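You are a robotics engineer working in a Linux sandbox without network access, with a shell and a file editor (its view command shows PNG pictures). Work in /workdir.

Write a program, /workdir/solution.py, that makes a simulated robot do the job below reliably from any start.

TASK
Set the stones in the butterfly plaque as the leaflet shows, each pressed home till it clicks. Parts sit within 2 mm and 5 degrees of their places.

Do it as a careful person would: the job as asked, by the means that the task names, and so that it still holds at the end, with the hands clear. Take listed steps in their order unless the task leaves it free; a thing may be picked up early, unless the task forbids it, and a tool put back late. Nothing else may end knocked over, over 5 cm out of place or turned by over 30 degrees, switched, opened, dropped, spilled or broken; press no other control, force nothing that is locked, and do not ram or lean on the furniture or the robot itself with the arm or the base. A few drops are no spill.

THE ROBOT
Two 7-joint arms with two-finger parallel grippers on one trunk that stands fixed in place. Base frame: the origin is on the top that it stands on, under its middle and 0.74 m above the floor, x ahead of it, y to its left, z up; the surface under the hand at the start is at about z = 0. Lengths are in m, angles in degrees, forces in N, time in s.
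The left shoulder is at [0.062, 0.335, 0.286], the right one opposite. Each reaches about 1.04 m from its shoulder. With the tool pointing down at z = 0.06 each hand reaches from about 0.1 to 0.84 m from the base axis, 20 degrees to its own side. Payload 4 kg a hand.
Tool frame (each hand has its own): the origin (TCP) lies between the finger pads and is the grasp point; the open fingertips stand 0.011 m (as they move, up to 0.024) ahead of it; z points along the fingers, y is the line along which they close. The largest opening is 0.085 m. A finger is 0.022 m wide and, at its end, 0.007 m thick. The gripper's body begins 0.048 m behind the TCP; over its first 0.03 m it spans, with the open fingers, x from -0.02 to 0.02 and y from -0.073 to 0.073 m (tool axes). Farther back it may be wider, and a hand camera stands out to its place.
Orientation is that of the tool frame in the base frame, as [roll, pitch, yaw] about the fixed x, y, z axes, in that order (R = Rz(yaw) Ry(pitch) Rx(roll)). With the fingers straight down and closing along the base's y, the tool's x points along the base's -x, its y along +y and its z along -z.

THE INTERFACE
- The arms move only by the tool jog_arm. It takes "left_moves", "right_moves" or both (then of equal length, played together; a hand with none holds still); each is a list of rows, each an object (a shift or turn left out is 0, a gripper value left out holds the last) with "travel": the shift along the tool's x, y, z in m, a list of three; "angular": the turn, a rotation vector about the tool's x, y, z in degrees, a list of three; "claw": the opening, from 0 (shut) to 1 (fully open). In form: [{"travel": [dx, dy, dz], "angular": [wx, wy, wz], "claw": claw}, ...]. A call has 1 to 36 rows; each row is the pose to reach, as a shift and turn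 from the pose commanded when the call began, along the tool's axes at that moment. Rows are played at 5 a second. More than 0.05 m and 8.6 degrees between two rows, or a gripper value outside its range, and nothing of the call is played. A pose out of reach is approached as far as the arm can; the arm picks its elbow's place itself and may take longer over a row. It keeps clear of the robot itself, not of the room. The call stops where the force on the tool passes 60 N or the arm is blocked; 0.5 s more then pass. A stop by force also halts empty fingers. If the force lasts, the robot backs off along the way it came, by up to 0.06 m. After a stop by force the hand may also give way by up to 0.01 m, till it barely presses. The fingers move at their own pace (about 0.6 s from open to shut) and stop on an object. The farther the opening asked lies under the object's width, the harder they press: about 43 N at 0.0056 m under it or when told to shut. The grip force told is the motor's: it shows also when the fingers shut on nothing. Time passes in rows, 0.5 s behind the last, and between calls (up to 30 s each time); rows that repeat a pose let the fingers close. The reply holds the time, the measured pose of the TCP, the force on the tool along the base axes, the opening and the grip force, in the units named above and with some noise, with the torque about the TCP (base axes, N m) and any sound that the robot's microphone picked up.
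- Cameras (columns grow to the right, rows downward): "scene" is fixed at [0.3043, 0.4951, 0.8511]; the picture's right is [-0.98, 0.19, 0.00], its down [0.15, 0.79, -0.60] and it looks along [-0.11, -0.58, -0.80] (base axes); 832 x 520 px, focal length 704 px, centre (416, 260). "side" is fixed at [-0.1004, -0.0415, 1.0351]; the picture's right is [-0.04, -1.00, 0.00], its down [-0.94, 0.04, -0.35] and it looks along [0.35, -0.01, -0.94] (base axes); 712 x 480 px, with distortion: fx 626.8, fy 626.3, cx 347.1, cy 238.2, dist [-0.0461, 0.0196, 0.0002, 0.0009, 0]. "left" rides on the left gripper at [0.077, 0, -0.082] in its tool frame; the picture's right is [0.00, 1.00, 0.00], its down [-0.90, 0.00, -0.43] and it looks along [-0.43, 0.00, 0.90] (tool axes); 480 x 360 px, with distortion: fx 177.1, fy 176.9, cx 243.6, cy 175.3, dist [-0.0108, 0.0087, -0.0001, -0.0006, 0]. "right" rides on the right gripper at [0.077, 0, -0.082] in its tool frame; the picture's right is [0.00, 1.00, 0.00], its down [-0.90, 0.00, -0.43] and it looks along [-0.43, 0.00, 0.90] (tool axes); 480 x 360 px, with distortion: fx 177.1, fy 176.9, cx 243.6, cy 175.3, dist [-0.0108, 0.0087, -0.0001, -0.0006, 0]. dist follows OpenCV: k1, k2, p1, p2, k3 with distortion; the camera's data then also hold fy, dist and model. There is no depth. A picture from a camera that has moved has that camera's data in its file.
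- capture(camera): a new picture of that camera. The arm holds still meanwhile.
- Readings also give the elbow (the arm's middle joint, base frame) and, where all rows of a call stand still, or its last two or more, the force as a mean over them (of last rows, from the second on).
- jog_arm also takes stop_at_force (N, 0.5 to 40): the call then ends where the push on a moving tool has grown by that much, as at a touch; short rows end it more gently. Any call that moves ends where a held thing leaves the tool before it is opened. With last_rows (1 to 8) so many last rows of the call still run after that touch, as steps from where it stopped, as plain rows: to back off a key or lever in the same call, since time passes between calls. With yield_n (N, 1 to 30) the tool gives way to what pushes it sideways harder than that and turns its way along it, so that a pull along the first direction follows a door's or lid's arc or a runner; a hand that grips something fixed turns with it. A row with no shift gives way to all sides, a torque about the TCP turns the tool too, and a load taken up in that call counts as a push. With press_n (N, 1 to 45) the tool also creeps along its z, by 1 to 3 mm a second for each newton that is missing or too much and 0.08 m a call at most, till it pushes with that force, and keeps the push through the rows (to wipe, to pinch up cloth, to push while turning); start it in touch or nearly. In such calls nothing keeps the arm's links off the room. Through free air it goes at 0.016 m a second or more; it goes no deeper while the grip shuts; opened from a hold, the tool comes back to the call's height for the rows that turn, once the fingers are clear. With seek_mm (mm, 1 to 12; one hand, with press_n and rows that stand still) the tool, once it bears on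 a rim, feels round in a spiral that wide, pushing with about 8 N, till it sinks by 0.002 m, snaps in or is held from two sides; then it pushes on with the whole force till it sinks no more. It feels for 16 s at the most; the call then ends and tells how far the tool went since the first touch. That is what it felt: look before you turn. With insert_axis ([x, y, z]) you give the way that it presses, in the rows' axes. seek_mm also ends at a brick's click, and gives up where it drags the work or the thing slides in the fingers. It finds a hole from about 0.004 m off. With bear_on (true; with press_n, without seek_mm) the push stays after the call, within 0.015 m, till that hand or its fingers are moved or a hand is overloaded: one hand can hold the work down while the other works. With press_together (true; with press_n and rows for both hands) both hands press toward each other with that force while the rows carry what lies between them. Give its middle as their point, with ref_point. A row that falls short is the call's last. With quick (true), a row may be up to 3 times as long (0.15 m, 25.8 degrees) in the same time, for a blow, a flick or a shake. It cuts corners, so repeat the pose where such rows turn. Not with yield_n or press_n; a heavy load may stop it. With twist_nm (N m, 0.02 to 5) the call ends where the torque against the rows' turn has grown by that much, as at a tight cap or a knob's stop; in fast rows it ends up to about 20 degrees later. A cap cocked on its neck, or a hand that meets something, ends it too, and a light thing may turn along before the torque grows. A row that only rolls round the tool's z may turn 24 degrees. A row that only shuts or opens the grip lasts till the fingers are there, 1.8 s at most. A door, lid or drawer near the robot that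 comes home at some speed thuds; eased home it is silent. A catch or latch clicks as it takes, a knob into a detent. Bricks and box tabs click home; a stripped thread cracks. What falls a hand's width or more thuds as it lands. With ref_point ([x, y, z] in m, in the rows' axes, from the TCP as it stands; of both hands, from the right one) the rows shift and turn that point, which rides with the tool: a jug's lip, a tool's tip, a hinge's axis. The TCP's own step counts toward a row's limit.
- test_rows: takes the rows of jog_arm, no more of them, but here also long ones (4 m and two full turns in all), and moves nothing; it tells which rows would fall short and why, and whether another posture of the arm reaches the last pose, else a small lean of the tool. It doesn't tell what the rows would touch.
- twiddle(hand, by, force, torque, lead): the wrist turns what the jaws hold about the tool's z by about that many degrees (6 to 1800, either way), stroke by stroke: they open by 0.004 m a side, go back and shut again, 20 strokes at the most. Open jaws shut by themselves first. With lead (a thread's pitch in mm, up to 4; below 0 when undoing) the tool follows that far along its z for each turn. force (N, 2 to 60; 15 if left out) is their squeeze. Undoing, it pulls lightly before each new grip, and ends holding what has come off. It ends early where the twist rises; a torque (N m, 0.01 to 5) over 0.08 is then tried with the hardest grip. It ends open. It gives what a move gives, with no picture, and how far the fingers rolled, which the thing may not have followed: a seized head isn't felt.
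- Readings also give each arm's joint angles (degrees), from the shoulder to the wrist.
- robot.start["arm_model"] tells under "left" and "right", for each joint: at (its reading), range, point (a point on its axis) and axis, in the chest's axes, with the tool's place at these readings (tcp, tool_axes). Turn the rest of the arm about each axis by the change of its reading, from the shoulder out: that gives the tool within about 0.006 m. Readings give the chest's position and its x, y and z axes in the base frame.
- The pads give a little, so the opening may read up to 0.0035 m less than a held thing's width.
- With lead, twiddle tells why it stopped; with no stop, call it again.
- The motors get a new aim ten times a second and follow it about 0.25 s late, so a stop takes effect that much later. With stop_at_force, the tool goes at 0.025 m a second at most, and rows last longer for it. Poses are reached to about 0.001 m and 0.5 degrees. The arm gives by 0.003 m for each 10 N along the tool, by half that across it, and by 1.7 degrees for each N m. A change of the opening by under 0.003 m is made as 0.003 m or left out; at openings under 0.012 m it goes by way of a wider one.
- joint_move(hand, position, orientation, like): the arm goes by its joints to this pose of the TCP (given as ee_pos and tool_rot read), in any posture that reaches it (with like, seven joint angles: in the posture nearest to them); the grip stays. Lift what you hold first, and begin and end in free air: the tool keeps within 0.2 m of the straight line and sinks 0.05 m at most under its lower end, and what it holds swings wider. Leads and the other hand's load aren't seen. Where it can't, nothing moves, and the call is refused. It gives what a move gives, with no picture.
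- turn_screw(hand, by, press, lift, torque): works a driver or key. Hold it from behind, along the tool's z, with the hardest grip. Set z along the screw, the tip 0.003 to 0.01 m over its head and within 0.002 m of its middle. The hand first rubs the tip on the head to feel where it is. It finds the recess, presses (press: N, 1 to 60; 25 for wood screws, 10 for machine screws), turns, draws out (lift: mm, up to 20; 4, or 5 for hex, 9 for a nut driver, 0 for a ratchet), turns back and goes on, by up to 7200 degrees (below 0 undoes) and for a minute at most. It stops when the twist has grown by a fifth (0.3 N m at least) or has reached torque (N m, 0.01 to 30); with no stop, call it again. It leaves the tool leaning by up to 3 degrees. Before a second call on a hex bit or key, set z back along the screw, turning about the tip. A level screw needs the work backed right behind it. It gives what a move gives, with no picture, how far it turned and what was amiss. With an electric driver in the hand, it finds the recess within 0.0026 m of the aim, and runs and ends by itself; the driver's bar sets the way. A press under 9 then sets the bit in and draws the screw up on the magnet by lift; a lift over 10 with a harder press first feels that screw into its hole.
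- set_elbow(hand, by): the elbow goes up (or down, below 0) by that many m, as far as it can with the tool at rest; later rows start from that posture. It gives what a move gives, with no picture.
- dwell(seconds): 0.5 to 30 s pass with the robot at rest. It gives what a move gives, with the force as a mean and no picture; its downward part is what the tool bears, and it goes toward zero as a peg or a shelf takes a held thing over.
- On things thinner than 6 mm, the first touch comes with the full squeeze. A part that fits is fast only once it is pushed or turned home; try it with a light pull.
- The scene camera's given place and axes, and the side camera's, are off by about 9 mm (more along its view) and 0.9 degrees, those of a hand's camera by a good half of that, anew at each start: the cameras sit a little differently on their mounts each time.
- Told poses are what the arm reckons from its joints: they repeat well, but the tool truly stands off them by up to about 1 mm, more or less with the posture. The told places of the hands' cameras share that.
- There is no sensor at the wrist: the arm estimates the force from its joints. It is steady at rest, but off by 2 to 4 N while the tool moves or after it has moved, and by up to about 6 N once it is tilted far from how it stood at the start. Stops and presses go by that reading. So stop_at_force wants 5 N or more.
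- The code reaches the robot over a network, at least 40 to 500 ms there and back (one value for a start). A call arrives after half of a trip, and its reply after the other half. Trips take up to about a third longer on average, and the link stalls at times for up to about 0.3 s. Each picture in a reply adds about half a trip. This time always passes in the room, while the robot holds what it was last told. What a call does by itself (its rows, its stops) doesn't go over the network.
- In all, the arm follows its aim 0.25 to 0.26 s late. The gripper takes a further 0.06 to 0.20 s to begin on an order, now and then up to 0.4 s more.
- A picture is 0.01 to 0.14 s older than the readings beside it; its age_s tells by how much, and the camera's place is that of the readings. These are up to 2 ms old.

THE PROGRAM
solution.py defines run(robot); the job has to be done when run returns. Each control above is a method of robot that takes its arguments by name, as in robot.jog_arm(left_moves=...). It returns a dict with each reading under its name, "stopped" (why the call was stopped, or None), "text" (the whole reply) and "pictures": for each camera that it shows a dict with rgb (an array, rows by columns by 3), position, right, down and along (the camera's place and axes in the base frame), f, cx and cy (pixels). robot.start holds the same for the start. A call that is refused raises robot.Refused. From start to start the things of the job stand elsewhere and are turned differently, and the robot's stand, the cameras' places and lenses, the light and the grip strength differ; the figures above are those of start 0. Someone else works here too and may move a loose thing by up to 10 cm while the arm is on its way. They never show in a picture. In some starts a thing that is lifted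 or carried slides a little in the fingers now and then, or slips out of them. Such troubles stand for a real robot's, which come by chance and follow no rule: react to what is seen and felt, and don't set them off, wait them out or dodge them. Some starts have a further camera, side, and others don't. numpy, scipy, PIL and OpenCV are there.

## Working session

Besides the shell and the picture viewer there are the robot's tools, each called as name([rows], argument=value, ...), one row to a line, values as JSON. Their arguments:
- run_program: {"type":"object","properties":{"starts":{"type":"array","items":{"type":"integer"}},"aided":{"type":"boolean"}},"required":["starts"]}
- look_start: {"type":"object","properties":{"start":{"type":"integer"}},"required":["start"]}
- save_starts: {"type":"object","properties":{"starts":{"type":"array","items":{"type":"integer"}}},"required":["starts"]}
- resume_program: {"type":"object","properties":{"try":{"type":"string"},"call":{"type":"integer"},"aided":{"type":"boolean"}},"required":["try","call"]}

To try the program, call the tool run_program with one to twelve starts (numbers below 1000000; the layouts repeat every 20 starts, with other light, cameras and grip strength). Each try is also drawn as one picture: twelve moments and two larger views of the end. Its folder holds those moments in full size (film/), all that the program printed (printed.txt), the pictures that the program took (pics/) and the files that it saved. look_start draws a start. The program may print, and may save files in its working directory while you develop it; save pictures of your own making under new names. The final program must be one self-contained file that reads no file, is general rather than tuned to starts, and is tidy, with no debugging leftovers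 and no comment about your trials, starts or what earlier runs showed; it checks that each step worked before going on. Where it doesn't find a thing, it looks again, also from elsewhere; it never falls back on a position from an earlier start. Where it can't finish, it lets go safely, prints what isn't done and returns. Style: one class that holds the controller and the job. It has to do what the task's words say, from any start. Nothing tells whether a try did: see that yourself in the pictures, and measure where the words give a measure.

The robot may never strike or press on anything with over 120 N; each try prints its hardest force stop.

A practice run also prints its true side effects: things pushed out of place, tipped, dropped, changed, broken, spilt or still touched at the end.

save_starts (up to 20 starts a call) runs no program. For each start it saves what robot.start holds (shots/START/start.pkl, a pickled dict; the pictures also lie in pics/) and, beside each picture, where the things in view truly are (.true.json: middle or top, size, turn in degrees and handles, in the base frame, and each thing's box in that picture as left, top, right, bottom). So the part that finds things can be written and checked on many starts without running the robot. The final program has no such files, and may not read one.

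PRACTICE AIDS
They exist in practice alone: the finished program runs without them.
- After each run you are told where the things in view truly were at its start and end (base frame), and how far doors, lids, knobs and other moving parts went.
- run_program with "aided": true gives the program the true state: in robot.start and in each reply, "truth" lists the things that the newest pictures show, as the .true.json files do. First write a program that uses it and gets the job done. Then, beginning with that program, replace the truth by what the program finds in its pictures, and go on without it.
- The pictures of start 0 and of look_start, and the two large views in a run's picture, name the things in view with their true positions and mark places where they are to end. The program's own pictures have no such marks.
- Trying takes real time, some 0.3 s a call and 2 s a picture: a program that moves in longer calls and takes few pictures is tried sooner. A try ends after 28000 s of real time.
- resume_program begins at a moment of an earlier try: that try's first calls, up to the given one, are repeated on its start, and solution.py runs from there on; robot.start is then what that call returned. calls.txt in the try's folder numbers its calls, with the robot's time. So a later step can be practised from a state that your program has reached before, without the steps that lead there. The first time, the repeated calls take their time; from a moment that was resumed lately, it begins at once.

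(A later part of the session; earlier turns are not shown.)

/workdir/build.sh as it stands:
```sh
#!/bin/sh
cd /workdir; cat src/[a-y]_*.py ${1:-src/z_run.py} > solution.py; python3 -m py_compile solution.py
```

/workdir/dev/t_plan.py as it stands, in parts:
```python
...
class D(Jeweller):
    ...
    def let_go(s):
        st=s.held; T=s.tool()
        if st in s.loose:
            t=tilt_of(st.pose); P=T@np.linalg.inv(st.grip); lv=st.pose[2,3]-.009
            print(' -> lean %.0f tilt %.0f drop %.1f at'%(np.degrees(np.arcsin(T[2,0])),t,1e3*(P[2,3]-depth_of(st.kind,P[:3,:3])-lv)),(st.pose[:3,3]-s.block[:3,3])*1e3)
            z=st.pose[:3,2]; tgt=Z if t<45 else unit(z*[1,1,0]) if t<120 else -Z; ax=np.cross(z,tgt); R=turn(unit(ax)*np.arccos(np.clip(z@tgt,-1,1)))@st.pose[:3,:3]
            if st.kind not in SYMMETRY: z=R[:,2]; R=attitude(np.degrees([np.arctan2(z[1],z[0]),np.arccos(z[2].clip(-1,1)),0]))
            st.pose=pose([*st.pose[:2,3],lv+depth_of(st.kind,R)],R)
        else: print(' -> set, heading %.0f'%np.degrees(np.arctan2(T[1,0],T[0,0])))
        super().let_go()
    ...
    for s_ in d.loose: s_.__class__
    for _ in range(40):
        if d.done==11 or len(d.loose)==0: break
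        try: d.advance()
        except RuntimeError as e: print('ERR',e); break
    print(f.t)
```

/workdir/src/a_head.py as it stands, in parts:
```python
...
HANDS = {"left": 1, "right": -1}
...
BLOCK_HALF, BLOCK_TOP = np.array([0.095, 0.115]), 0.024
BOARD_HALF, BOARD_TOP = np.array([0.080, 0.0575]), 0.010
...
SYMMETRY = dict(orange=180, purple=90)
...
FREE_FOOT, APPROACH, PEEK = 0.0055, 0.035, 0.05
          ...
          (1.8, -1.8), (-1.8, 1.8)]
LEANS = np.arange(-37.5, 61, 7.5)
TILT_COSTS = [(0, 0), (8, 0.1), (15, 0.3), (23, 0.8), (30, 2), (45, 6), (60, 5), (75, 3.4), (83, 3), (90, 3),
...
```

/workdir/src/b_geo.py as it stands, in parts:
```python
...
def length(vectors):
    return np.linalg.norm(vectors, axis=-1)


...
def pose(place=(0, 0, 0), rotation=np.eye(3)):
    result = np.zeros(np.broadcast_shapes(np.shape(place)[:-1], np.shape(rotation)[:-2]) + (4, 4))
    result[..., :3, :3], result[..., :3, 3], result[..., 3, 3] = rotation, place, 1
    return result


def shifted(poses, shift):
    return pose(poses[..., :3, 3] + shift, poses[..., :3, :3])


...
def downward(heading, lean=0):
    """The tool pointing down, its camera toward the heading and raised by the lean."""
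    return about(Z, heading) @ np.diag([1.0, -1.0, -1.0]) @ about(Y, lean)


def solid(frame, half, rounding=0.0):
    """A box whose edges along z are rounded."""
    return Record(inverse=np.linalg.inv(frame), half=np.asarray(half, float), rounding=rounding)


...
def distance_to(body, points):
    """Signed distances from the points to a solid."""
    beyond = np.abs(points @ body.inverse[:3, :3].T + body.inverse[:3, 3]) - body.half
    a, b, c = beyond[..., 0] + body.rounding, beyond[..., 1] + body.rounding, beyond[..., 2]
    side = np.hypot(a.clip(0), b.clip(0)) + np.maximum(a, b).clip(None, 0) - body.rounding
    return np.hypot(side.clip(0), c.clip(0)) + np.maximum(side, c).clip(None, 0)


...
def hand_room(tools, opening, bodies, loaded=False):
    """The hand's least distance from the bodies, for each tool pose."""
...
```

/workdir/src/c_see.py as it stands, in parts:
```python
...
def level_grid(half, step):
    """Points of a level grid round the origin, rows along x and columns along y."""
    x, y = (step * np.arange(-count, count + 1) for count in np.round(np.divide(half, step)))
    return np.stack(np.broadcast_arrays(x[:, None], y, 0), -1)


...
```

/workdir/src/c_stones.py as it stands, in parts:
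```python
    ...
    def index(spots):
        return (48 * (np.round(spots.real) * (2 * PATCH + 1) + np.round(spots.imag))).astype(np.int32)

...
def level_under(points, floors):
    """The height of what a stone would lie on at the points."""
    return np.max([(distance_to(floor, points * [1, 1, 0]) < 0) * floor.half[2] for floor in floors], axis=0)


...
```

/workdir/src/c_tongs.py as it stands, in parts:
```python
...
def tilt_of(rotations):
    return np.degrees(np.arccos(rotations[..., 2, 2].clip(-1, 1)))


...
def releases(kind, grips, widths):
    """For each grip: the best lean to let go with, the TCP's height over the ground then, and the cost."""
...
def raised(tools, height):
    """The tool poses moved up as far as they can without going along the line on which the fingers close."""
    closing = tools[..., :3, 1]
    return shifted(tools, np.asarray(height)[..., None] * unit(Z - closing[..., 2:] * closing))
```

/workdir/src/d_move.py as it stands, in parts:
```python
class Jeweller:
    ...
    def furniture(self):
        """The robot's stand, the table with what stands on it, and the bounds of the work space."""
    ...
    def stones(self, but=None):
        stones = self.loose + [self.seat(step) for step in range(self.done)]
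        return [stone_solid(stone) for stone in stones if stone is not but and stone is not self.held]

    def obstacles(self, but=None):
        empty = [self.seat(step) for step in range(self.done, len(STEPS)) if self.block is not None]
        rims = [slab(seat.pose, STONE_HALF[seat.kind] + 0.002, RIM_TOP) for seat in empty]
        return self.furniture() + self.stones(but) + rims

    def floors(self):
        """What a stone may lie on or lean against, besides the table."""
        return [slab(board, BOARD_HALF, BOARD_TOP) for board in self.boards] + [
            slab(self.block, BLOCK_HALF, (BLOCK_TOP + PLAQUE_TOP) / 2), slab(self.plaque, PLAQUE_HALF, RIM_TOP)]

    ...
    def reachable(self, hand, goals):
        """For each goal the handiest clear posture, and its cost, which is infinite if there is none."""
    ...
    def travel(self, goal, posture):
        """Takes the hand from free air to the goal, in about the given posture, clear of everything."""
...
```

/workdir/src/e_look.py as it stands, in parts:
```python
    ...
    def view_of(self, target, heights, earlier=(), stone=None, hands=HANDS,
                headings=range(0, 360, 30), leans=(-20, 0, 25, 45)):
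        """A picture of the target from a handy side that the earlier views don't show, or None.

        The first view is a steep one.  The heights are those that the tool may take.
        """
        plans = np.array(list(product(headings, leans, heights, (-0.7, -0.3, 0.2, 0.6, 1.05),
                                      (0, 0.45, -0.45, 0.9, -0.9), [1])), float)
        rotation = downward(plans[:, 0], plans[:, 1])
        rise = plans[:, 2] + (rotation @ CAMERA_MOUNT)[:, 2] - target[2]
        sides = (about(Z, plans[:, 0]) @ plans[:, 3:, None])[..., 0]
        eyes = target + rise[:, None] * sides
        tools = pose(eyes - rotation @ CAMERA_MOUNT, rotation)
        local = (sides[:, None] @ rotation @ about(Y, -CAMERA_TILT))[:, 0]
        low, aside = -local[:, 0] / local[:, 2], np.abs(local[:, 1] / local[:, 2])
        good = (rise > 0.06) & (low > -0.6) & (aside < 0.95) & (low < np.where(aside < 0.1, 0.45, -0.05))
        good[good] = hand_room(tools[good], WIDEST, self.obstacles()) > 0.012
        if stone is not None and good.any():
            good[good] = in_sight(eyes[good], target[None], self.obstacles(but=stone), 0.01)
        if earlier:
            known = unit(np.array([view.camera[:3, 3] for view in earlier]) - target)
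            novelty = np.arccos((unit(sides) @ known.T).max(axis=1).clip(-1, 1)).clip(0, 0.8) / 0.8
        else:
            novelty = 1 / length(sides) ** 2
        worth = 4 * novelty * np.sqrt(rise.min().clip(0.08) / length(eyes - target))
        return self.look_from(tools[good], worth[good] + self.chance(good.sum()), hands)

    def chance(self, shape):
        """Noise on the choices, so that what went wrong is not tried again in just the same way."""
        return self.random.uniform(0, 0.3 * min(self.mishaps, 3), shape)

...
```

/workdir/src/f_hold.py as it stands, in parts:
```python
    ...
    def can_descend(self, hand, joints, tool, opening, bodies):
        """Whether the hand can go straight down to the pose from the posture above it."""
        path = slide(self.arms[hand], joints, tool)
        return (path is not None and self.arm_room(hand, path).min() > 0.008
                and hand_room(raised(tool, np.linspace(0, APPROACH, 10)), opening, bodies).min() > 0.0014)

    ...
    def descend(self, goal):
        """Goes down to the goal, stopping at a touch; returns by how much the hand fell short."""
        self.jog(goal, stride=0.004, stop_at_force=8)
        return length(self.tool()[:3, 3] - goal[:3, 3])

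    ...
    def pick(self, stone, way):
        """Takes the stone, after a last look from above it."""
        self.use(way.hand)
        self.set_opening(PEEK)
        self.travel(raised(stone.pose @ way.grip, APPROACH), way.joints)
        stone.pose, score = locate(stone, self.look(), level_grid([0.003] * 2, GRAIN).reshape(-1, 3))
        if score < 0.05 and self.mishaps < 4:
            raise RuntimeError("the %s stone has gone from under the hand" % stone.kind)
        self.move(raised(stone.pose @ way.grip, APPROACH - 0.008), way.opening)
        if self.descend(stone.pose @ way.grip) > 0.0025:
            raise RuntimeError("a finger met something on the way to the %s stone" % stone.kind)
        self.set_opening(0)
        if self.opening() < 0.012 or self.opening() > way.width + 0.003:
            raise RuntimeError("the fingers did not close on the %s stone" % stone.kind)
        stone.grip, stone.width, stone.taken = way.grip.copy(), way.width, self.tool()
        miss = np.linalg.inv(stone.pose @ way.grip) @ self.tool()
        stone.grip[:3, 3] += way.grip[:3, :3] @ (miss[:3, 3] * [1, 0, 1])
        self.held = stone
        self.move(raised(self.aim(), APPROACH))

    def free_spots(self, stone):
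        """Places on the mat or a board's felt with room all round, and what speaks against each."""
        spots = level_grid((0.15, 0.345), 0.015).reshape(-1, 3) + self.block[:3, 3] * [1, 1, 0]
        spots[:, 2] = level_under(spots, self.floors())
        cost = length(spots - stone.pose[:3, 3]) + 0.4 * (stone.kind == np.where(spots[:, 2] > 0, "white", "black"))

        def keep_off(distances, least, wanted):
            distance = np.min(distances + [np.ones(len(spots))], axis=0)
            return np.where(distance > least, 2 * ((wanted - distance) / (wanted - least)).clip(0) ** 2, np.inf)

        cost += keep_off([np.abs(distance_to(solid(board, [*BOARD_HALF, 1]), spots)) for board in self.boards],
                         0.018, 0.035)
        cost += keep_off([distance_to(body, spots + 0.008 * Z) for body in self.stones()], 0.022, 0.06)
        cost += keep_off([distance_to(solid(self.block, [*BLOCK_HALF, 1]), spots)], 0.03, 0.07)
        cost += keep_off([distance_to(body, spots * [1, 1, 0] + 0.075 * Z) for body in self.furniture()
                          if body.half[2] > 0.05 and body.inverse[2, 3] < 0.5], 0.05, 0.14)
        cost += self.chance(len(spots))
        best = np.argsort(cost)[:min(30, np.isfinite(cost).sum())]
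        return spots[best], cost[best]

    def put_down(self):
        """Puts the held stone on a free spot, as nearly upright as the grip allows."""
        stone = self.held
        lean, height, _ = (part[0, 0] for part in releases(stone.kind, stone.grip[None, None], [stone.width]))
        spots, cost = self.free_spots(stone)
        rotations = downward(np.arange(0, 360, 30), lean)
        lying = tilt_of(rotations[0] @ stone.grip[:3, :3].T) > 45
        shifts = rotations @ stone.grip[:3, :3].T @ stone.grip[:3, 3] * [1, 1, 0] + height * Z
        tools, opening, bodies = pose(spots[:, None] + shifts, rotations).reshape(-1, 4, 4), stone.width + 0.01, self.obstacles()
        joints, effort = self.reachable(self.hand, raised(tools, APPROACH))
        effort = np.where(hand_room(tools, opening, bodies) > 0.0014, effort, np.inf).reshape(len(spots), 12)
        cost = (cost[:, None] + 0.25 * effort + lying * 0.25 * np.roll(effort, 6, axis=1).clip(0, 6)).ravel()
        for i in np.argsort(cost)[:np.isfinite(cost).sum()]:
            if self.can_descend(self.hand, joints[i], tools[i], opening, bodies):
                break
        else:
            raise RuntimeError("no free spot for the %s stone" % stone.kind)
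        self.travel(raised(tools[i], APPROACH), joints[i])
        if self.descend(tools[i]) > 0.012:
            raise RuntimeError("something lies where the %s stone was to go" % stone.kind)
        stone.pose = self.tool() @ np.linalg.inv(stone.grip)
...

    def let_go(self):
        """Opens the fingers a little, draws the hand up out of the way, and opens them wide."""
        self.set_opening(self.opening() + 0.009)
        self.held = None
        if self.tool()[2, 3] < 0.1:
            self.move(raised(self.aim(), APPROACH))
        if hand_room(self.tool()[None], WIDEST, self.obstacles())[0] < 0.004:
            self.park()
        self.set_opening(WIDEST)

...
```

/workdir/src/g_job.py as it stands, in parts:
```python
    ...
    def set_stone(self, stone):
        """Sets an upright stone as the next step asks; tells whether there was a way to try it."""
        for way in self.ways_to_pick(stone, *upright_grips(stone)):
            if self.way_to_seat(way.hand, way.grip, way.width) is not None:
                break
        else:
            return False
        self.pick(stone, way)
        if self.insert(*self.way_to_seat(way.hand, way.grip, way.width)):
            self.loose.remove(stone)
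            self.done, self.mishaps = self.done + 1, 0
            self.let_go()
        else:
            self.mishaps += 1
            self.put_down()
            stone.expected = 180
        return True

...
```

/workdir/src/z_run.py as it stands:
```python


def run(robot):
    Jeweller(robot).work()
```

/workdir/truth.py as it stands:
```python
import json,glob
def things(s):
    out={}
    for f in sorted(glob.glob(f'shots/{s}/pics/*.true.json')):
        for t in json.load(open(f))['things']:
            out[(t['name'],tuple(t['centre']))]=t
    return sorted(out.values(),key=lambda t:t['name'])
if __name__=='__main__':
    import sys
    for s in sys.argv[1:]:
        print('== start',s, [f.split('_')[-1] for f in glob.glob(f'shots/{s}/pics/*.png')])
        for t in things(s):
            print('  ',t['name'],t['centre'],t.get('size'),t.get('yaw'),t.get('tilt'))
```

```bash
cd /workdir && export OMP_NUM_THREADS=1 OPENBLAS_NUM_THREADS=1; sed -i 's/            self.loose.remove(stone)/            self.loose = [other for other in self.loose if other is not stone]/' src/g_job.py; sed -i 's/if st in s.loose:/if any(st is o for o in s.loose):/' dev/t_plan.py; ./build.sh; (python3 dev/t_plan.py 1 2 3 4 > /tmp/p1.txt 2>&1 & python3 dev/t_plan.py 5 6 7 8 9 > /tmp/p2.txt 2>&1; wait); cat /tmp/p1.txt /tmp/p2.txt | grep -v 'set, heading' | sed 's/slope -\?0 //; s/gap 8 //; s/\[[0-9.]*s\] //' | cut -c1-130
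```

```text
== 1
  orange tilt 135 r lean -8 alpha 128 w 26.0 u 2.0 v 3.0 cost 3.74 -> lean 38 tilt 90 drop 0.5 at [  45. -225.    9.]
  orange tilt 90 r lean -15 alpha 75 w 26.0 u 2.0 v 3.0 cost 1.36 -> lean 60 tilt 15 drop 1.3 at [-135. -345.    9.]
  orange tilt 0 r lean -15 alpha -15 w 18.0 u -4.0 v 3.0 cost 0.97 -> lean -15 tilt 0 drop 0.5 at [-135. -345.    9.]
  orange tilt 0 r lean -15 alpha -15 w 18.0 u -4.0 v 3.0 cost 0.79 -> lean -15 tilt 0 drop 0.5 at [-135. -345.    9.]
  orange tilt 0 r lean -15 alpha -15 w 18.0 u -4.0 v 3.0 cost 0.79 -> lean -15 tilt 0 drop 0.5 at [-135. -345.    9.]
  orange tilt 0 r lean -15 alpha -15 w 18.0 u -4.0 v 3.0 cost 0.79 -> lean -15 tilt 0 drop 0.5 at [-135. -345.    9.]
  orange tilt 0 r lean -15 alpha -15 w 18.0 u -4.0 v 3.0 cost 0.79 -> lean -15 tilt 0 drop 0.5 at [-135. -345.    9.]
  orange tilt 0 r lean -15 alpha -15 w 18.0 u -4.0 v 3.0 cost 0.79 -> lean -15 tilt 0 drop 0.5 at [-135. -345.    9.]
  orange tilt 0 r lean -15 alpha -15 w 18.0 u -4.0 v 3.0 cost 0.79 -> lean -15 tilt 0 drop 0.5 at [-135. -345.    9.]
  orange tilt 0 r lean -15 alpha -15 w 18.0 u -4.0 v 3.0 cost 0.79 -> lean -15 tilt 0 drop 0.5 at [-135. -345.    9.]
  orange tilt 0 r lean -15 alpha -15 w 18.0 u -4.0 v 3.0 cost 0.79 -> lean -15 tilt 0 drop 0.5 at [-135. -345.    9.]
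  orange tilt 0 r lean -15 alpha -15 w 18.0 u -4.0 v 3.0 cost 0.79 -> lean -15 tilt 0 drop 0.5 at [-135. -345.    9.]
  orange tilt 0 r lean -15 alpha -15 w 18.0 u -4.0 v 3.0 cost 0.79 -> lean -15 tilt 0 drop 0.5 at [-135. -345.    9.]
  orange tilt 0 r lean -15 alpha -15 w 18.0 u -4.0 v 3.0 cost 0.79 -> lean -15 tilt 0 drop 0.5 at [-135. -345.    9.]
  orange tilt 0 r lean -15 alpha -15 w 18.0 u -4.0 v 3.0 cost 0.79 -> lean -15 tilt 0 drop 0.5 at [-135. -345.    9.]
  orange tilt 0 r lean -15 alpha -15 w 18.0 u -4.0 v 3.0 cost 0.79 -> lean -15 tilt 0 drop 0.5 at [-135. -345.    9.]
  orange tilt 0 r lean -15 alpha -15 w 18.0 u -4.0 v 3.0 cost 0.79 -> lean -15 tilt 0 drop 0.5 at [-135. -345.    9.]
  orange tilt 0 r lean -15 alpha -15 w 18.0 u -4.0 v 3.0 cost 0.79 -> lean -15 tilt 0 drop 0.5 at [-135. -345.    9.]
  orange tilt 0 r lean -15 alpha -15 w 18.0 u -4.0 v 3.0 cost 0.79 -> lean -15 tilt 0 drop 0.5 at [-135. -345.    9.]
  orange tilt 0 r lean -15 alpha -15 w 18.0 u -4.0 v 3.0 cost 0.79 -> lean -15 tilt 0 drop 0.5 at [-135. -345.    9.]
  orange tilt 0 r lean -15 alpha -15 w 18.0 u -4.0 v 3.0 cost 0.79 -> lean -15 tilt 0 drop 0.5 at [-135. -345.    9.]
  orange tilt 0 r lean -15 alpha -15 w 18.0 u -4.0 v 3.0 cost 0.79 -> lean -15 tilt 0 drop 0.5 at [-135. -345.    9.]
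  orange tilt 0 r lean -15 alpha -15 w 18.0 u -4.0 v 3.0 cost 0.79 -> lean -15 tilt 0 drop 0.5 at [-135. -345.    9.]
  orange tilt 0 r lean -15 alpha -15 w 18.0 u -4.0 v 3.0 cost 0.79 -> lean -15 tilt 0 drop 0.5 at [-135. -345.    9.]
  orange tilt 0 r lean -15 alpha -15 w 18.0 u -4.0 v 3.0 cost 0.79 -> lean -15 tilt 0 drop 0.5 at [-135. -345.    9.]
  orange tilt 0 r lean -15 alpha -15 w 18.0 u -4.0 v 3.0 cost 0.79 -> lean -15 tilt 0 drop 0.5 at [-135. -345.    9.]
  orange tilt 0 r lean -15 alpha -15 w 18.0 u -4.0 v 3.0 cost 0.79 -> lean -15 tilt 0 drop 0.5 at [-135. -345.    9.]
  orange tilt 0 r lean -15 alpha -15 w 18.0 u -4.0 v 3.0 cost 0.79 -> lean -15 tilt 0 drop 0.5 at [-135. -345.    9.]
  orange tilt 0 r lean -15 alpha -15 w 18.0 u -4.0 v 3.0 cost 0.79 -> lean -15 tilt 0 drop 0.5 at [-135. -345.    9.]
  orange tilt 0 r lean -15 alpha -15 w 18.0 u -4.0 v 3.0 cost 0.79 -> lean -15 tilt 0 drop 0.5 at [-135. -345.    9.]
  orange tilt 0 r lean -15 alpha -15 w 18.0 u -4.0 v 3.0 cost 0.79 -> lean -15 tilt 0 drop 0.5 at [-135. -345.    9.]
  orange tilt 0 r lean -15 alpha -15 w 18.0 u -4.0 v 3.0 cost 0.79 -> lean -15 tilt 0 drop 0.5 at [-135. -345.    9.]
  orange tilt 0 r lean -15 alpha -15 w 18.0 u -4.0 v 3.0 cost 0.79 -> lean -15 tilt 0 drop 0.5 at [-135. -345.    9.]
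  orange tilt 0 r lean -15 alpha -15 w 18.0 u -4.0 v 3.0 cost 0.80 -> lean -15 tilt 0 drop 0.5 at [-135. -345.    9.]
  orange tilt 0 r lean -15 alpha -15 w 18.0 u -4.0 v 3.0 cost 0.80 -> lean -15 tilt 0 drop 0.5 at [-135. -345.    9.]
  orange tilt 0 r lean -15 alpha -15 w 18.0 u -4.0 v 3.0 cost 0.80 -> lean -15 tilt 0 drop 0.5 at [-135. -345.    9.]
  orange tilt 0 r lean -15 alpha -15 w 18.0 u -4.0 v 3.0 cost 0.80 -> lean -15 tilt 0 drop 0.5 at [-135. -345.    9.]
  orange tilt 0 r lean -15 alpha -15 w 18.0 u -4.0 v 3.0 cost 0.80 -> lean -15 tilt 0 drop 0.5 at [-135. -345.    9.]
  orange tilt 0 r lean -15 alpha -15 w 18.0 u -4.0 v 3.0 cost 0.80 -> lean -15 tilt 0 drop 0.5 at [-135. -345.    9.]
727.7290479098126
== 2
  orange tilt 180 l lean -30 alpha 150 w 26.0 u 2.0 v -1.5 cost 4.49 -> lean 60 tilt 90 drop 0.5 at [ 15. 240.   9.]
  orange tilt 90 l lean -7 alpha 82 w 26.0 u 2.0 v 3.0 cost 1.46 -> lean 60 tilt 23 drop 0.7 at [ 15. 240.   9.]
  black tilt 180 r lean -30 alpha 150 w 16.0 u 2.0 v -1.5 cost 4.50 -> lean 60 tilt 90 drop 0.6 at [ -45. -225.   19.]
  black tilt 90 l lean -7 alpha 82 w 16.0 u 2.0 v 3.0 cost 1.85 -> lean 60 tilt 22 drop 1.1 at [-120. -345.    9.]
  black tilt 0 l lean 15 alpha 15 w 16.0 u 4.0 v 3.0 cost 0.68 -> lean 15 tilt 0 drop 0.5 at [ -45. -225.   19.]
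  teal tilt 37 l lean 13 slope -9 alpha -23 w 26.0 u 0.0 v 3.0 cost 0.75 -> lean -22 tilt 0 drop 0.6 at [ -45. -225.   19.]
  white tilt 135 l lean 7 alpha -128 w 16.0 u -2.0 v 1.5 cost 3.59 -> lean -38 tilt 90 drop 0.5 at [-45. 195.   9.]
  white tilt 90 l lean -8 alpha 82 w 16.0 u 2.0 v 3.0 cost 1.65 -> lean 60 tilt 22 drop 1.1 at [-75. 195.   9.]
  white tilt 90 l lean 0 alpha -90 w 16.0 u 0.0 v 3.0 cost 3.19 -> lean 0 tilt 90 drop 0.5 at [-135. -165.    9.]
  white tilt 90 l lean -0 alpha -90 w 16.0 u 0.0 v 3.0 cost 3.10 -> lean -0 tilt 90 drop 0.5 at [-135. -165.    9.]
  white tilt 90 l lean 0 alpha -90 w 16.0 u 0.0 v 3.0 cost 3.10 -> lean 0 tilt 90 drop 0.5 at [-135. -165.    9.]
  white tilt 90 l lean 0 alpha -90 w 16.0 u 0.0 v 3.0 cost 3.10 -> lean 0 tilt 90 drop 0.5 at [-135. -165.    9.]
  white tilt 90 l lean 0 alpha -90 w 16.0 u 0.0 v 3.0 cost 3.10 -> lean 0 tilt 90 drop 0.5 at [-135. -165.    9.]
  white tilt 90 l lean -0 alpha -90 w 16.0 u 0.0 v 3.0 cost 3.10 -> lean 0 tilt 90 drop 0.5 at [-135. -165.    9.]
  white tilt 90 l lean -0 alpha -90 w 16.0 u 0.0 v 3.0 cost 3.10 -> lean -0 tilt 90 drop 0.5 at [-135. -165.    9.]
  white tilt 90 l lean 0 alpha -90 w 16.0 u 0.0 v 3.0 cost 3.10 -> lean -0 tilt 90 drop 0.5 at [-135. -165.    9.]
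  white tilt 90 l lean 0 alpha -90 w 16.0 u 0.0 v 3.0 cost 3.10 -> lean -0 tilt 90 drop 0.5 at [-135. -165.    9.]
  white tilt 90 l lean 0 alpha -90 w 16.0 u 0.0 v 3.0 cost 3.10 -> lean -0 tilt 90 drop 0.5 at [-135. -165.    9.]
  white tilt 90 l lean 0 alpha -90 w 16.0 u 0.0 v 3.0 cost 3.10 -> lean -0 tilt 90 drop 0.5 at [-135. -165.    9.]
  white tilt 90 l lean 0 alpha -90 w 16.0 u 0.0 v 3.0 cost 3.10 -> lean -0 tilt 90 drop 0.5 at [-135. -165.    9.]
  white tilt 90 l lean 0 alpha -90 w 16.0 u 0.0 v 3.0 cost 3.10 -> lean -0 tilt 90 drop 0.5 at [-135. -165.    9.]
  white tilt 90 l lean 0 alpha -90 w 16.0 u 0.0 v 3.0 cost 3.10 -> lean -0 tilt 90 drop 0.5 at [-135. -165.    9.]
  white tilt 90 l lean 0 alpha -90 w 16.0 u 0.0 v 3.0 cost 3.10 -> lean -0 tilt 90 drop 0.5 at [-135. -165.    9.]
  white tilt 90 l lean 0 alpha -90 w 16.0 u 0.0 v 3.0 cost 3.10 -> lean -0 tilt 90 drop 0.5 at [-135. -165.    9.]
  white tilt 90 l lean 0 alpha -90 w 16.0 u 0.0 v 3.0 cost 3.10 -> lean -0 tilt 90 drop 0.5 at [-135. -165.    9.]
  white tilt 90 l lean 0 alpha -90 w 16.0 u 0.0 v 3.0 cost 3.10 -> lean -0 tilt 90 drop 0.5 at [-135. -165.    9.]
  white tilt 90 l lean 0 alpha -90 w 16.0 u 0.0 v 3.0 cost 3.10 -> lean -0 tilt 90 drop 0.5 at [-135. -165.    9.]
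  white tilt 90 l lean 0 alpha -90 w 16.0 u 0.0 v 3.0 cost 3.10 -> lean -0 tilt 90 drop 0.5 at [-135. -165.    9.]
  white tilt 90 l lean 0 alpha -90 w 16.0 u 0.0 v 3.0 cost 3.10 -> lean -0 tilt 90 drop 0.5 at [-135. -165.    9.]
  white tilt 90 l lean 0 alpha -90 w 16.0 u 0.0 v 3.0 cost 3.10 -> lean -0 tilt 90 drop 0.5 at [-135. -165.    9.]
850.2697318250861
== 3
  orange tilt 0 r lean -30 alpha -30 w 22.2 u -8.0 v 3.0 cost 4.81 -> lean -30 tilt 0 drop 0.5 at [-45. 180.  19.]
  orange tilt 180 r lean -30 alpha 150 w 26.0 u 2.0 v -1.5 cost 4.60 -> lean 60 tilt 90 drop 0.5 at [-135. -195.    9.]
  orange tilt 90 l lean 0 alpha 90 w 26.0 u 2.0 v 3.0 cost 2.91 [0.6s]ERR no free spot for the orange stone
121.71936594136174
== 4
  orange tilt 180 r lean -30 alpha 150 w 26.0 u 2.0 v -1.5 cost 4.54 -> lean 60 tilt 90 drop 0.5 at [-105. -300.    9.]
  orange tilt 90 l lean -15 alpha 75 w 26.0 u 2.0 v 3.0 cost 1.64 -> lean 60 tilt 15 drop 1.3 at [-105. -300.    9.]
  black tilt 180 l lean -30 alpha 150 w 16.0 u 2.0 v -1.5 cost 4.76 -> lean 60 tilt 90 drop 0.6 at [ 30. 180.  19.]
  black tilt 90 l lean -7 alpha 82 w 16.0 u 2.0 v 3.0 cost 1.56 -> lean 60 tilt 22 drop 1.1 at [ 30. 180.  19.]
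  teal tilt 36 l lean 2 alpha 38 w 26.0 u 6.0 v 6.0 cost 0.61 -> lean 30 tilt 8 drop 0.5 at [ -15. -225.   19.]
  purple tilt 90 l lean 38 alpha -53 w 18.0 u 2.0 v 1.5 cost 2.13 -> lean -37 tilt 15 drop 1.1 at [ 30. 195.  19.]
  pink tilt 90 l lean -8 alpha -98 w 16.0 u 0.0 v 3.0 cost 3.50 -> lean -7 tilt 90 drop 0.5 at [ -15. -195.   19.]
  pink tilt 90 l lean -7 alpha 82 w 16.0 u 2.0 v 3.0 cost 1.63 -> lean 60 tilt 22 drop 1.1 at [  30. -210.   19.]
  white tilt 180 r lean -23 alpha 158 w 16.0 u 2.0 v 0.0 cost 5.16 -> lean 60 tilt 97 drop 1.0 at [-135. -210.    9.]
  white tilt 90 l lean -7 alpha 82 w 16.0 u 2.0 v 3.0 cost 1.84 -> lean 60 tilt 23 drop 1.1 at [-105. -330.    9.]
607.8915307063936
== 5
  orange tilt 90 l lean -7 alpha 82 w 26.0 u 2.0 v 3.0 cost 1.48 -> lean 60 tilt 23 drop 0.7 at [  30. -210.   19.]
  teal tilt 0 l lean -7 alpha -7 w 26.0 u -0.0 v 3.0 cost 0.84 -> lean -8 tilt 0 drop 0.5 at [  30. -210.   19.]
ERR no pink stone is in sight
311.4500703055447
== 6
  orange tilt 90 r lean -15 alpha 75 w 26.0 u 8.0 v 1.5 cost 2.22 -> lean 60 tilt 15 drop 0.5 at [-150. -195.    9.]
  teal tilt 36 l lean -2 alpha -38 w 26.0 u -6.0 v 4.5 cost 0.61 -> lean -37 tilt 0 drop 0.5 at [ 30. 225.  19.]
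  pink tilt 90 r lean -7 alpha 82 w 16.0 u 2.0 v 3.0 cost 1.56 -> lean 60 tilt 23 drop 1.1 at [-30. 225.  19.]
  white tilt 90 r lean 0 alpha -90 w 16.0 u -2.0 v 3.0 cost 3.47 -> lean 0 tilt 90 drop 0.5 at [-135.  180.    9.]
  white tilt 90 r lean -8 alpha 82 w 16.0 u 2.0 v 3.0 cost 1.65 -> lean 60 tilt 22 drop 1.1 at [-150. -210.    9.]
  white tilt 90 l lean -7 alpha 82 w 16.0 u 2.0 v 3.0 cost 1.51 -> lean 60 tilt 23 drop 1.1 at [-105. -330.    9.]
562.6560178001266
== 7
  orange tilt 26 l lean -1 slope -15 alpha -23 w 26.0 u -0.0 v 1.5 cost 1.69 -> lean -22 tilt 0 drop 0.5 at [-105. -315.    9.]
  orange tilt 0 l lean -8 alpha -7 w 26.0 u -0.0 v 3.0 cost 0.50 -> lean -8 tilt 0 drop 0.5 at [-105. -315.    9.]
  orange tilt 0 l lean -8 alpha -7 w 26.0 u -0.0 v 3.0 cost 0.48 -> lean -8 tilt 0 drop 0.5 at [-105. -315.    9.]
  orange tilt 0 l lean -8 alpha -7 w 26.0 u -0.0 v 3.0 cost 0.48 -> lean -8 tilt 0 drop 0.5 at [-105. -315.    9.]
  orange tilt 0 l lean -7 alpha -7 w 26.0 u -0.0 v 3.0 cost 0.48 -> lean -8 tilt 0 drop 0.5 at [-105. -315.    9.]
  orange tilt 0 l lean -7 alpha -7 w 26.0 u -0.0 v 3.0 cost 0.48 -> lean -8 tilt 0 drop 0.5 at [-105. -315.    9.]
  orange tilt 0 l lean -8 alpha -7 w 26.0 u -0.0 v 3.0 cost 0.48 -> lean -8 tilt 0 drop 0.5 at [-105. -315.    9.]
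  orange tilt 0 l lean -7 alpha -7 w 26.0 u -0.0 v 3.0 cost 0.48 -> lean -8 tilt 0 drop 0.5 at [-105. -315.    9.]
  orange tilt 0 l lean -8 alpha -7 w 26.0 u -0.0 v 3.0 cost 0.48 -> lean -8 tilt 0 drop 0.5 at [-105. -315.    9.]
  orange tilt 0 l lean -8 alpha -7 w 26.0 u -0.0 v 3.0 cost 0.48 -> lean -8 tilt 0 drop 0.5 at [-105. -315.    9.]
  orange tilt 0 l lean -8 alpha -7 w 26.0 u -0.0 v 3.0 cost 0.48 -> lean -8 tilt 0 drop 0.5 at [-105. -315.    9.]
  orange tilt 0 l lean -8 alpha -7 w 26.0 u -0.0 v 3.0 cost 0.48 -> lean -8 tilt 0 drop 0.5 at [-105. -315.    9.]
  orange tilt 0 l lean -8 alpha -7 w 26.0 u -0.0 v 3.0 cost 0.48 -> lean -8 tilt 0 drop 0.5 at [-105. -315.    9.]
  orange tilt 0 l lean -8 alpha -7 w 26.0 u -0.0 v 3.0 cost 0.48 -> lean -8 tilt 0 drop 0.5 at [-105. -315.    9.]
  orange tilt 0 l lean -8 alpha -7 w 26.0 u -0.0 v 3.0 cost 0.48 -> lean -8 tilt 0 drop 0.5 at [-105. -315.    9.]
  orange tilt 0 l lean -7 alpha -7 w 26.0 u -0.0 v 3.0 cost 0.48 -> lean -8 tilt 0 drop 0.5 at [-105. -315.    9.]
  orange tilt 0 l lean -8 alpha -7 w 26.0 u -0.0 v 3.0 cost 0.48 -> lean -8 tilt 0 drop 0.5 at [-105. -315.    9.]
  orange tilt 0 l lean -7 alpha -7 w 26.0 u -0.0 v 3.0 cost 0.48 -> lean -8 tilt 0 drop 0.5 at [-105. -315.    9.]
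  orange tilt 0 l lean -8 alpha -7 w 26.0 u -0.0 v 3.0 cost 0.48 -> lean -8 tilt 0 drop 0.5 at [-105. -315.    9.]
  orange tilt 0 l lean -8 alpha -7 w 26.0 u -0.0 v 3.0 cost 0.48 -> lean -8 tilt 0 drop 0.5 at [-105. -315.    9.]
  orange tilt 0 l lean -8 alpha -7 w 26.0 u -0.0 v 3.0 cost 0.48 -> lean -8 tilt 0 drop 0.5 at [-105. -315.    9.]
  orange tilt 0 l lean -8 alpha -7 w 26.0 u -0.0 v 3.0 cost 0.48 -> lean -8 tilt 0 drop 0.5 at [-105. -315.    9.]
  orange tilt 0 l lean -7 alpha -7 w 26.0 u -0.0 v 3.0 cost 0.48 -> lean -8 tilt 0 drop 0.5 at [-105. -315.    9.]
  orange tilt 0 l lean -7 alpha -7 w 26.0 u -0.0 v 3.0 cost 0.48 -> lean -8 tilt 0 drop 0.5 at [-105. -315.    9.]
  orange tilt 0 l lean -8 alpha -7 w 26.0 u -0.0 v 3.0 cost 0.48 -> lean -8 tilt 0 drop 0.5 at [-105. -315.    9.]
  orange tilt 0 l lean -8 alpha -7 w 26.0 u -0.0 v 3.0 cost 0.48 -> lean -8 tilt 0 drop 0.5 at [-105. -315.    9.]
  orange tilt 0 l lean -8 alpha -7 w 26.0 u -0.0 v 3.0 cost 0.48 -> lean -8 tilt 0 drop 0.5 at [-105. -315.    9.]
  orange tilt 0 l lean -8 alpha -7 w 26.0 u -0.0 v 3.0 cost 0.48 -> lean -8 tilt 0 drop 0.5 at [-105. -315.    9.]
  orange tilt 0 l lean -8 alpha -7 w 26.0 u -0.0 v 3.0 cost 0.48 -> lean -8 tilt 0 drop 0.5 at [-105. -315.    9.]
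  orange tilt 0 l lean -8 alpha -7 w 26.0 u -0.0 v 3.0 cost 0.48 -> lean -8 tilt 0 drop 0.5 at [-105. -315.    9.]
  orange tilt 0 l lean -8 alpha -7 w 26.0 u -0.0 v 3.0 cost 0.48 -> lean -8 tilt 0 drop 0.5 at [-105. -315.    9.]
  orange tilt 0 l lean -8 alpha -7 w 26.0 u -0.0 v 3.0 cost 0.48 -> lean -8 tilt 0 drop 0.5 at [-105. -315.    9.]
  orange tilt 0 l lean -8 alpha -7 w 26.0 u -0.0 v 3.0 cost 0.48 -> lean -8 tilt 0 drop 0.5 at [-105. -315.    9.]
  orange tilt 0 l lean -8 alpha -7 w 26.0 u -0.0 v 3.0 cost 0.48 -> lean -8 tilt 0 drop 0.5 at [-105. -315.    9.]
  orange tilt 0 l lean -8 alpha -7 w 26.0 u -0.0 v 3.0 cost 0.48 -> lean -8 tilt 0 drop 0.5 at [-105. -315.    9.]
  orange tilt 0 l lean -8 alpha -7 w 26.0 u -0.0 v 3.0 cost 0.48 -> lean -8 tilt 0 drop 0.5 at [-105. -315.    9.]
  orange tilt 0 l lean -8 alpha -7 w 26.0 u -0.0 v 3.0 cost 0.48 -> lean -8 tilt 0 drop 0.5 at [-105. -315.    9.]
  orange tilt 0 l lean -7 alpha -7 w 26.0 u -0.0 v 3.0 cost 0.48 -> lean -8 tilt 0 drop 0.5 at [-105. -315.    9.]
  orange tilt 0 l lean -8 alpha -7 w 26.0 u -0.0 v 3.0 cost 0.48 -> lean -8 tilt 0 drop 0.5 at [-105. -315.    9.]
717.7823582026598
== 8
  orange tilt 90 r lean -15 alpha -105 w 26.0 u -6.0 v 3.0 cost 3.79 -> lean -15 tilt 90 drop 0.5 at [105. 270.   9.]
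  orange tilt 90 r lean -7 alpha 82 w 26.0 u 2.0 v 3.0 cost 1.51 -> lean 60 tilt 23 drop 0.7 at [ -60. -195.   19.]
  orange tilt 90 l lean -7 alpha 82 w 26.0 u 2.0 v 3.0 cost 1.77 -> lean 60 tilt 22 drop 0.7 at [ 105. -270.    9.]
  teal tilt 29 l lean -8 alpha -38 w 26.0 u -4.0 v 6.0 cost 0.83 -> lean -30 tilt 7 drop 0.9 at [  30. -195.   19.]
  purple tilt 0 r lean -30 alpha -30 w 25.3 u -6.0 v 3.0 cost 5.06 -> lean -30 tilt 0 drop 0.5 at [ 15. 225.  19.]
  purple tilt 90 l lean 0 alpha -90 w 18.0 u 0.0 v 3.0 cost 3.46 -> lean -0 tilt 90 drop 0.5 at [  30. -195.   19.]
  purple tilt 90 l lean -15 alpha 75 w 18.0 u 2.0 v 3.0 cost 1.39 -> lean 60 tilt 15 drop 1.3 at [ 15. 225.  19.]
  white tilt 90 r lean -7 alpha 82 w 16.0 u 4.0 v 3.0 cost 1.76 -> lean 60 tilt 22 drop 0.5 at [-135. -195.    9.]
688.923755252267
== 9
  orange tilt 180 l lean -15 alpha 165 w 25.5 u 6.0 v 1.5 cost 10.28 -> lean 60 tilt 105 drop 0.5 at [-45. 195.  19.]
  orange tilt 90 r lean 0 slope -14 alpha 90 w 26.0 u 2.0 v 1.5 cost 4.39 -> lean 60 tilt 30 drop 0.5 at [-105.  315.    9.]
  black tilt 180 r lean -30 alpha 150 w 16.0 u 2.0 v -1.5 cost 4.59 -> lean 60 tilt 90 drop 0.6 at [ -60. -225.   19.]
  black tilt 90 l lean -7 alpha 82 w 16.0 u 2.0 v 3.0 cost 1.89 -> lean 60 tilt 23 drop 1.1 at [  15. -225.   19.]
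  teal tilt 34 r lean -4 slope 8 alpha -38 w 26.0 u -6.0 v 4.5 cost 1.02 -> lean -37 tilt 0 drop 0.5 at [-135.  195.    9.]
  teal tilt 180 r lean 53 alpha -128 w 26.0 u 6.0 v 1.5 cost 4.07 -> lean -38 tilt 90 drop 0.5 at [ -60. -210.   19.]
  teal tilt 90 r lean -38 alpha 53 w 26.0 u -0.0 v 3.0 cost 1.22 -> lean 38 tilt 15 drop 0.5 at [ -60. -225.   19.]
  white tilt 90 r lean 0 alpha 90 w 16.0 u 2.0 v 3.0 cost 2.66 -> lean 60 tilt 30 drop 0.8 at [-135. -180.    9.]
630.8667143768432
```

```bash
cd /workdir && export OMP_NUM_THREADS=1 OPENBLAS_NUM_THREADS=1; cat > /tmp/ed.py <<'E'
def edit(p,rep):
    p='/workdir/'+p; s=open(p).read()
    for a,b in rep:
        assert s.count(a)>=1,(p,a); s=s.replace(a,b)
    open(p,'w').write(s)
def between(p,a,b,new):
    p='/workdir/'+p; s=open(p).read(); i=s.index(a); j=s.index(b,i) if b else len(s)
    open(p,'w').write(s[:i]+new+s[j:])
E
python3 - <<'E'
exec(open('/tmp/ed.py').read())
between('src/f_hold.py','    def free_spots','    def let_go','''    def free_spots(self, stone):
        """Places on the mat or on a board's felt with room all round, the best first, and what speaks against each."""
        spots = level_grid((0.16, 0.34), 0.02).reshape(-1, 3) + self.block[:3, 3] * [1, 1, 0]
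        spots[:, 2] = level_under(spots, self.floors())
        cost = length(spots - stone.pose[:3, 3]) + 0.4 * (stone.kind == np.where(spots[:, 2] > 0, "white", "black"))
        tall = [body for body in self.furniture() if distance_to(body, self.block[:3, 3] + 0.05 * Z) > 0.1]
        for bodies, height, least, wanted in (
                ([solid(board, [*BOARD_HALF, 1]) for board in self.boards], 0, 0.018, 0.03),
                ([solid(self.block, [*BLOCK_HALF, 1])], 0, 0.03, 0.07),
                (self.stones(), 0.008, 0.022, 0.05), (tall, 0.06, 0.05, 0.16)):
            distance = np.min([np.abs(distance_to(body, spots + height * Z)) for body in bodies] + [cost + 1], axis=0)
            cost += np.where(distance > least, 2 * ((wanted - distance) / (wanted - least)).clip(0) ** 2, np.inf)
        cost += self.chance(len(spots))
        best = np.argsort(cost)[:np.isfinite(cost).sum()]
        return spots[best], cost[best]

    def retaking_costs(self, kind, rotation, spots, bodies):
        """What it will take to pick up a stone let go at the spots, so rotated and then turned to each of HEADINGS."""
        tools = pose(spots[:, None] + 0.031 * Z, downward(HEADINGS)).reshape(-1, 4, 4)
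        effort = np.min([self.reachable(hand, tools)[1] for hand in HANDS], axis=0)
        effort = np.where(hand_room(tools, 0.03, bodies) > 0.003, effort, np.inf).clip(0, 15).reshape(len(spots), -1)
        x, y, _ = rotation[:, 2 if tilt_of(rotation) > 45 else 0]
        angles = np.arange(0, 360, 360 if tilt_of(rotation) > 45 else SYMMETRY.get(kind, 30))
        steps = np.round((np.degrees(np.arctan2(y, x)) + angles) / 30).astype(int)
        return np.min([np.roll(effort, -step, axis=1) for step in steps], axis=0)

    def resting_place(self, stone):
        """Where to let go of the held stone, as nearly upright as the grip allows: pose, posture above it, ground."""
        lean, height, _ = (part[0, 0] for part in releases(stone.kind, stone.grip[None, None], [stone.width]))
        rotations = downward(HEADINGS, lean) @ stone.grip[:3, :3].T
        turned = pose(rotations @ stone.grip[:3, 3] * [1, 1, 0] + height * Z, downward(HEADINGS, lean))
        opening, bodies = stone.width + 0.01, self.obstacles()
        all_spots, all_costs = self.free_spots(stone)
        for first in range(0, len(all_spots), 40):
            spots, cost = all_spots[first:first + 40], all_costs[first:first + 40]
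            tools = shifted(turned, spots[:, None]).reshape(-1, 4, 4)
            joints, effort = self.reachable(self.hand, raised(tools, APPROACH))
            cost = (cost[:, None] + 0.3 * self.retaking_costs(stone.kind, rotations[0], spots, bodies)).ravel()
            cost += np.where(hand_room(tools, opening, bodies) > 0.0014, 0.25 * effort, np.inf)
            for i in np.argsort(cost)[:np.isfinite(cost).sum()]:
                if self.can_descend(self.hand, joints[i], tools[i], opening, bodies):
                    return tools[i], joints[i], spots[i // len(HEADINGS), 2]
        raise RuntimeError("no free spot for the %s stone" % stone.kind)

    def put_down(self):
        stone = self.held
        tool, joints, ground = self.resting_place(stone)
        self.travel(raised(tool, APPROACH), joints)
        if self.descend(tool) > 0.012:
            raise RuntimeError("something lies where the %s stone was to go" % stone.kind)
        stone.pose = self.tool() @ np.linalg.inv(stone.grip)
        stone.pose[2, 3], stone.expected = ground + 0.009, 90 * (tilt_of(stone.pose) > 45)
        self.let_go()

''')
edit('src/a_head.py',[("LEANS = np.arange(-37.5, 61, 7.5)","HEADINGS, LEANS = np.arange(0, 360, 30), np.arange(-37.5, 61, 7.5)")])
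edit('src/e_look.py',[("headings=range(0, 360, 30)","headings=HEADINGS")])
edit('src/f_hold.py',[("stone.grip, stone.width, stone.taken = way.grip.copy(), way.width, self.tool()","stone.grip, stone.width = way.grip.copy(), way.width")])
edit('dev/t_plan.py',[("    for _ in range(40):\n        if d.done==11 or len(d.loose)==0: break\n","    tr=0\n    while d.done<11 and tr<5:\n        k=d.done; tr+=1\n"),("print('ERR',e); break\n","print('ERR',e); break\n        tr*=k==d.done\n"),("    print(f.t)","    print('done',d.done,round(f.t))")])
E
./build.sh; (python3 dev/t_plan.py 0 1 2 3 4 > /tmp/p1.txt 2>&1 & python3 dev/t_plan.py 5 6 7 8 9 > /tmp/p2.txt 2>&1; wait); cat /tmp/p1.txt /tmp/p2.txt | grep -v 'set, heading' | sed -E 's/ +(..)[a-z]* tilt ([0-9]*) .*cost ([0-9.]*) .*-> lean [-0-9]* tilt ([0-9]*) .*at \[ *([-0-9]*)\. *([-0-9]*).*/\1\2>\4(\3 @\5,\6)/' | tr '\n' ' ' | sed 's/==/\n/g'
```

```text
 0 or0>0(1.56 @20,20) or0>0(0.33 @20,20) or0>0(0.29 @20,20) or0>0(0.31 @20,20) or0>0(0.29 @20,20) done 0 132 
 1 or135>90(3.74 @40,-60) or90>15(1.34 @20,-60) bl90>90(3.30 @40,-60) bl90>15(1.16 @40,-60) te32>7(0.48 @-140,340) wh0>0(0.56 @-60,-220) done 11 474 
 2 or180>90(4.49 @-0,40) or90>15(1.29 @0,40) bl180>90(4.50 @20,60) bl90>22(1.50 @20,60) te37>8(0.88 @-20,220) wh135>90(3.58 @0,200) wh90>22(1.53 @0,220) wh90>90(3.21 @-160,-60) wh90>22(1.64 @-120,220) done 11 560 
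 3 or0>0(4.81 @0,20) or0>0(0.33 @-0,20) or0>0(0.29 @0,20) or0>0(0.29 @-0,20) or0>0(0.29 @-0,20) done 0 118 
 4 or180>90(4.54 @-20,-40) or90>8(1.00 @-0,-60) bl180>98(4.67 @20,60) bl90>8(1.00 @20,60) te36>7(0.86 @-20,-60) pu90>15(2.39 @-40,60) pu0>0(0.34 @-40,60) pu0>0(0.29 @-40,60) pu0>0(0.29 @-40,60) pu0>0(0.29 @-40,60) done 5 376 
 5 or90>22(1.48 @-40,-40) te0>0(0.84 @-160,-80) ERR no pink stone is in sight done 8 324 
 6 or90>15(2.22 @0,20) or0>0(0.39 @-20,-0) te36>7(0.58 @20,60) pi90>22(1.56 @-100,340) wh90>90(3.47 @-160,80) wh90>23(1.64 @-160,200) wh90>22(1.80 @-100,-340) done 11 571 
 7 or26>0(1.69 @-160,-60) bl90>23(1.79 @20,60) te34>0(0.73 @160,-240) pu90>90(3.47 @-160,-60) pu90>15(1.37 @-40,-60) pi180>90(4.61 @-120,340) pi90>22(1.87 @-120,340) ERR the fingers can't get at the pink stone done 8 473 
 8 or90>90(3.79 @0,20) or90>15(1.36 @20,-20) or0>0(0.39 @20,-20) or0>0(0.29 @20,-20) or0>0(0.29 @20,-20) done 0 142 
 9 or180>105(10.28 @-40,-40) or90>23(1.79 @-40,-40) bl180>90(4.87 @-20,60) bl90>15(1.47 @-20,60) te34>0(0.71 @-40,60) te180>90(4.10 @0,-60) te90>8(0.80 @40,-60) wh90>30(2.66 @160,240) done 11 517 
```

```bash
cd /workdir && export OMP_NUM_THREADS=1 OPENBLAS_NUM_THREADS=1; python3 - <<'E'
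exec(open('/tmp/ed.py').read())
edit('src/f_hold.py',[("""        spots[:, 2] = level_under(spots, self.floors())
""","""        spots[:, 2] = level_under(spots, self.floors())
        spots = spots[spots[:, 2] < BLOCK_TOP]
"""),("level_grid((0.16, 0.34), 0.02)","level_grid((0.14, 0.34), 0.02)")])
E
cat > dev/plan.sh <<'E'
cd /workdir; ./build.sh; (python3 dev/t_plan.py 0 1 2 3 4 > /tmp/p1.txt 2>&1 & python3 dev/t_plan.py 5 6 7 8 9 > /tmp/p2.txt 2>&1; wait); cat /tmp/p1.txt /tmp/p2.txt | grep -v 'set, heading' | sed -E 's/ +(..)[a-z]* tilt ([0-9]*) .*cost ([0-9.]*) .*-> lean [-0-9]* tilt ([0-9]*) .*at \[ *([-0-9]*)\. *([-0-9]*).*/\1\2>\4(\3 @\5,\6)/' | tr '\n' ' ' | sed 's/==/\n/g'
E
sh dev/plan.sh; python3 truth.py 7 | grep -E 'pink|board|block'
```

```text
 0 or0>0(1.56 @20,-200) or35>7(0.70 @40,-200) bl180>90(4.55 @80,-220) bl90>23(1.59 @100,-240) te0>7(0.58 @40,-200) pu90>90(3.71 @60,-220) pu90>22(1.47 @80,-240) pi90>90(3.22 @40,-200) pi90>22(1.65 @80,-220) wh135>90(3.79 @40,-200) wh90>23(1.79 @80,-220) wh0>0(0.52 @20,-180) done 11 739 
 1 or135>90(3.74 @40,-220) or90>15(1.37 @-80,-220) bl90>90(3.28 @-40,-180) bl90>23(1.65 @-20,-180) te32>8(0.35 @-40,-180) wh0>0(0.56 @-60,-220) done 11 497 
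 2 or180>90(4.49 @20,240) or90>23(1.50 @20,240) bl180>90(4.50 @20,240) bl90>23(1.55 @-120,280) te37>0(0.68 @-20,220) wh135>90(3.58 @0,200) wh90>22(1.53 @0,220) wh90>90(3.21 @-0,180) wh90>22(1.68 @20,240) done 11 587 
 3 or0>0(4.81 @120,280) or180>90(4.62 @140,-300) or90>23(1.49 @80,-300) te28>8(0.41 @120,280) pu0>0(0.91 @140,-280) pi0>0(1.13 @120,280) done 11 592 
 4 or180>90(4.54 @-100,-340) or90>22(1.72 @-100,-340) bl180>90(4.76 @-100,-340) bl90>23(1.65 @-100,-340) te36>8(0.61 @-100,-340) pu90>15(2.13 @140,280) pi90>90(3.50 @-100,-340) pi90>90(3.09 @-100,-340) pi90>22(1.65 @-100,-340) wh180>98(5.16 @-100,340) wh90>15(2.30 @140,280) done 11 707 
 5 or90>23(1.48 @140,-280) te0>0(0.84 @140,-220) ERR no pink stone is in sight done 8 303 
 6 or90>15(2.22 @-100,340) te36>7(0.58 @-100,340) pi90>22(1.56 @-100,340) wh90>90(3.47 @-100,340) wh90>23(1.65 @-100,340) wh90>22(1.80 @-100,-340) done 11 593 
 7 or26>0(1.69 @-140,-40) bl90>23(1.79 @-120,340) te34>0(0.68 @140,-280) pu90>90(3.47 @-140,-40) pu90>15(1.37 @-120,340) pi180>90(4.51 @-120,340) pi90>23(1.67 @-120,340) ERR the fingers can't get at the pink stone done 8 448 
 8 or90>90(3.79 @140,280) or90>15(1.51 @80,320) or0>0(0.83 @140,280) or90>23(1.79 @120,-300) te29>7(0.83 @-140,-200) pu0>0(5.06 @140,280) pu90>90(3.46 @-140,-180) pu90>15(1.41 @120,-280) wh90>23(1.76 @140,280) done 11 757 
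 9 or180>105(10.28 @-100,-340) or90>90(6.61 @-100,-340) or90>30(2.78 @-100,-340) bl180>90(4.87 @-120,340) bl90>15(2.42 @140,260) te34>0(1.02 @-100,340) te180>90(4.07 @-100,-340) te90>90(3.37 @-100,-340) te90>90(3.37 @-100,-340) te90>90(3.37 @-100,-340) te90>90(3.37 @-100,-340) done 4 453    pink round stone [0.211, 0.172, 0.008] [0.016, 0.016, 0.016] -137.0 180
   pink round stone [0.433, -0.191, 0.008] [0.016, 0.016, 0.016] 132.0 90
   setting block [0.33, -0.07, 0.015] [0.23, 0.19, 0.029] -90.0 0
   stone board [0.319, 0.143, 0.005] [0.115, 0.16, 0.01] -82.0 0
   stone board [0.32, -0.275, 0.005] [0.115, 0.16, 0.01] -90.0 0
```

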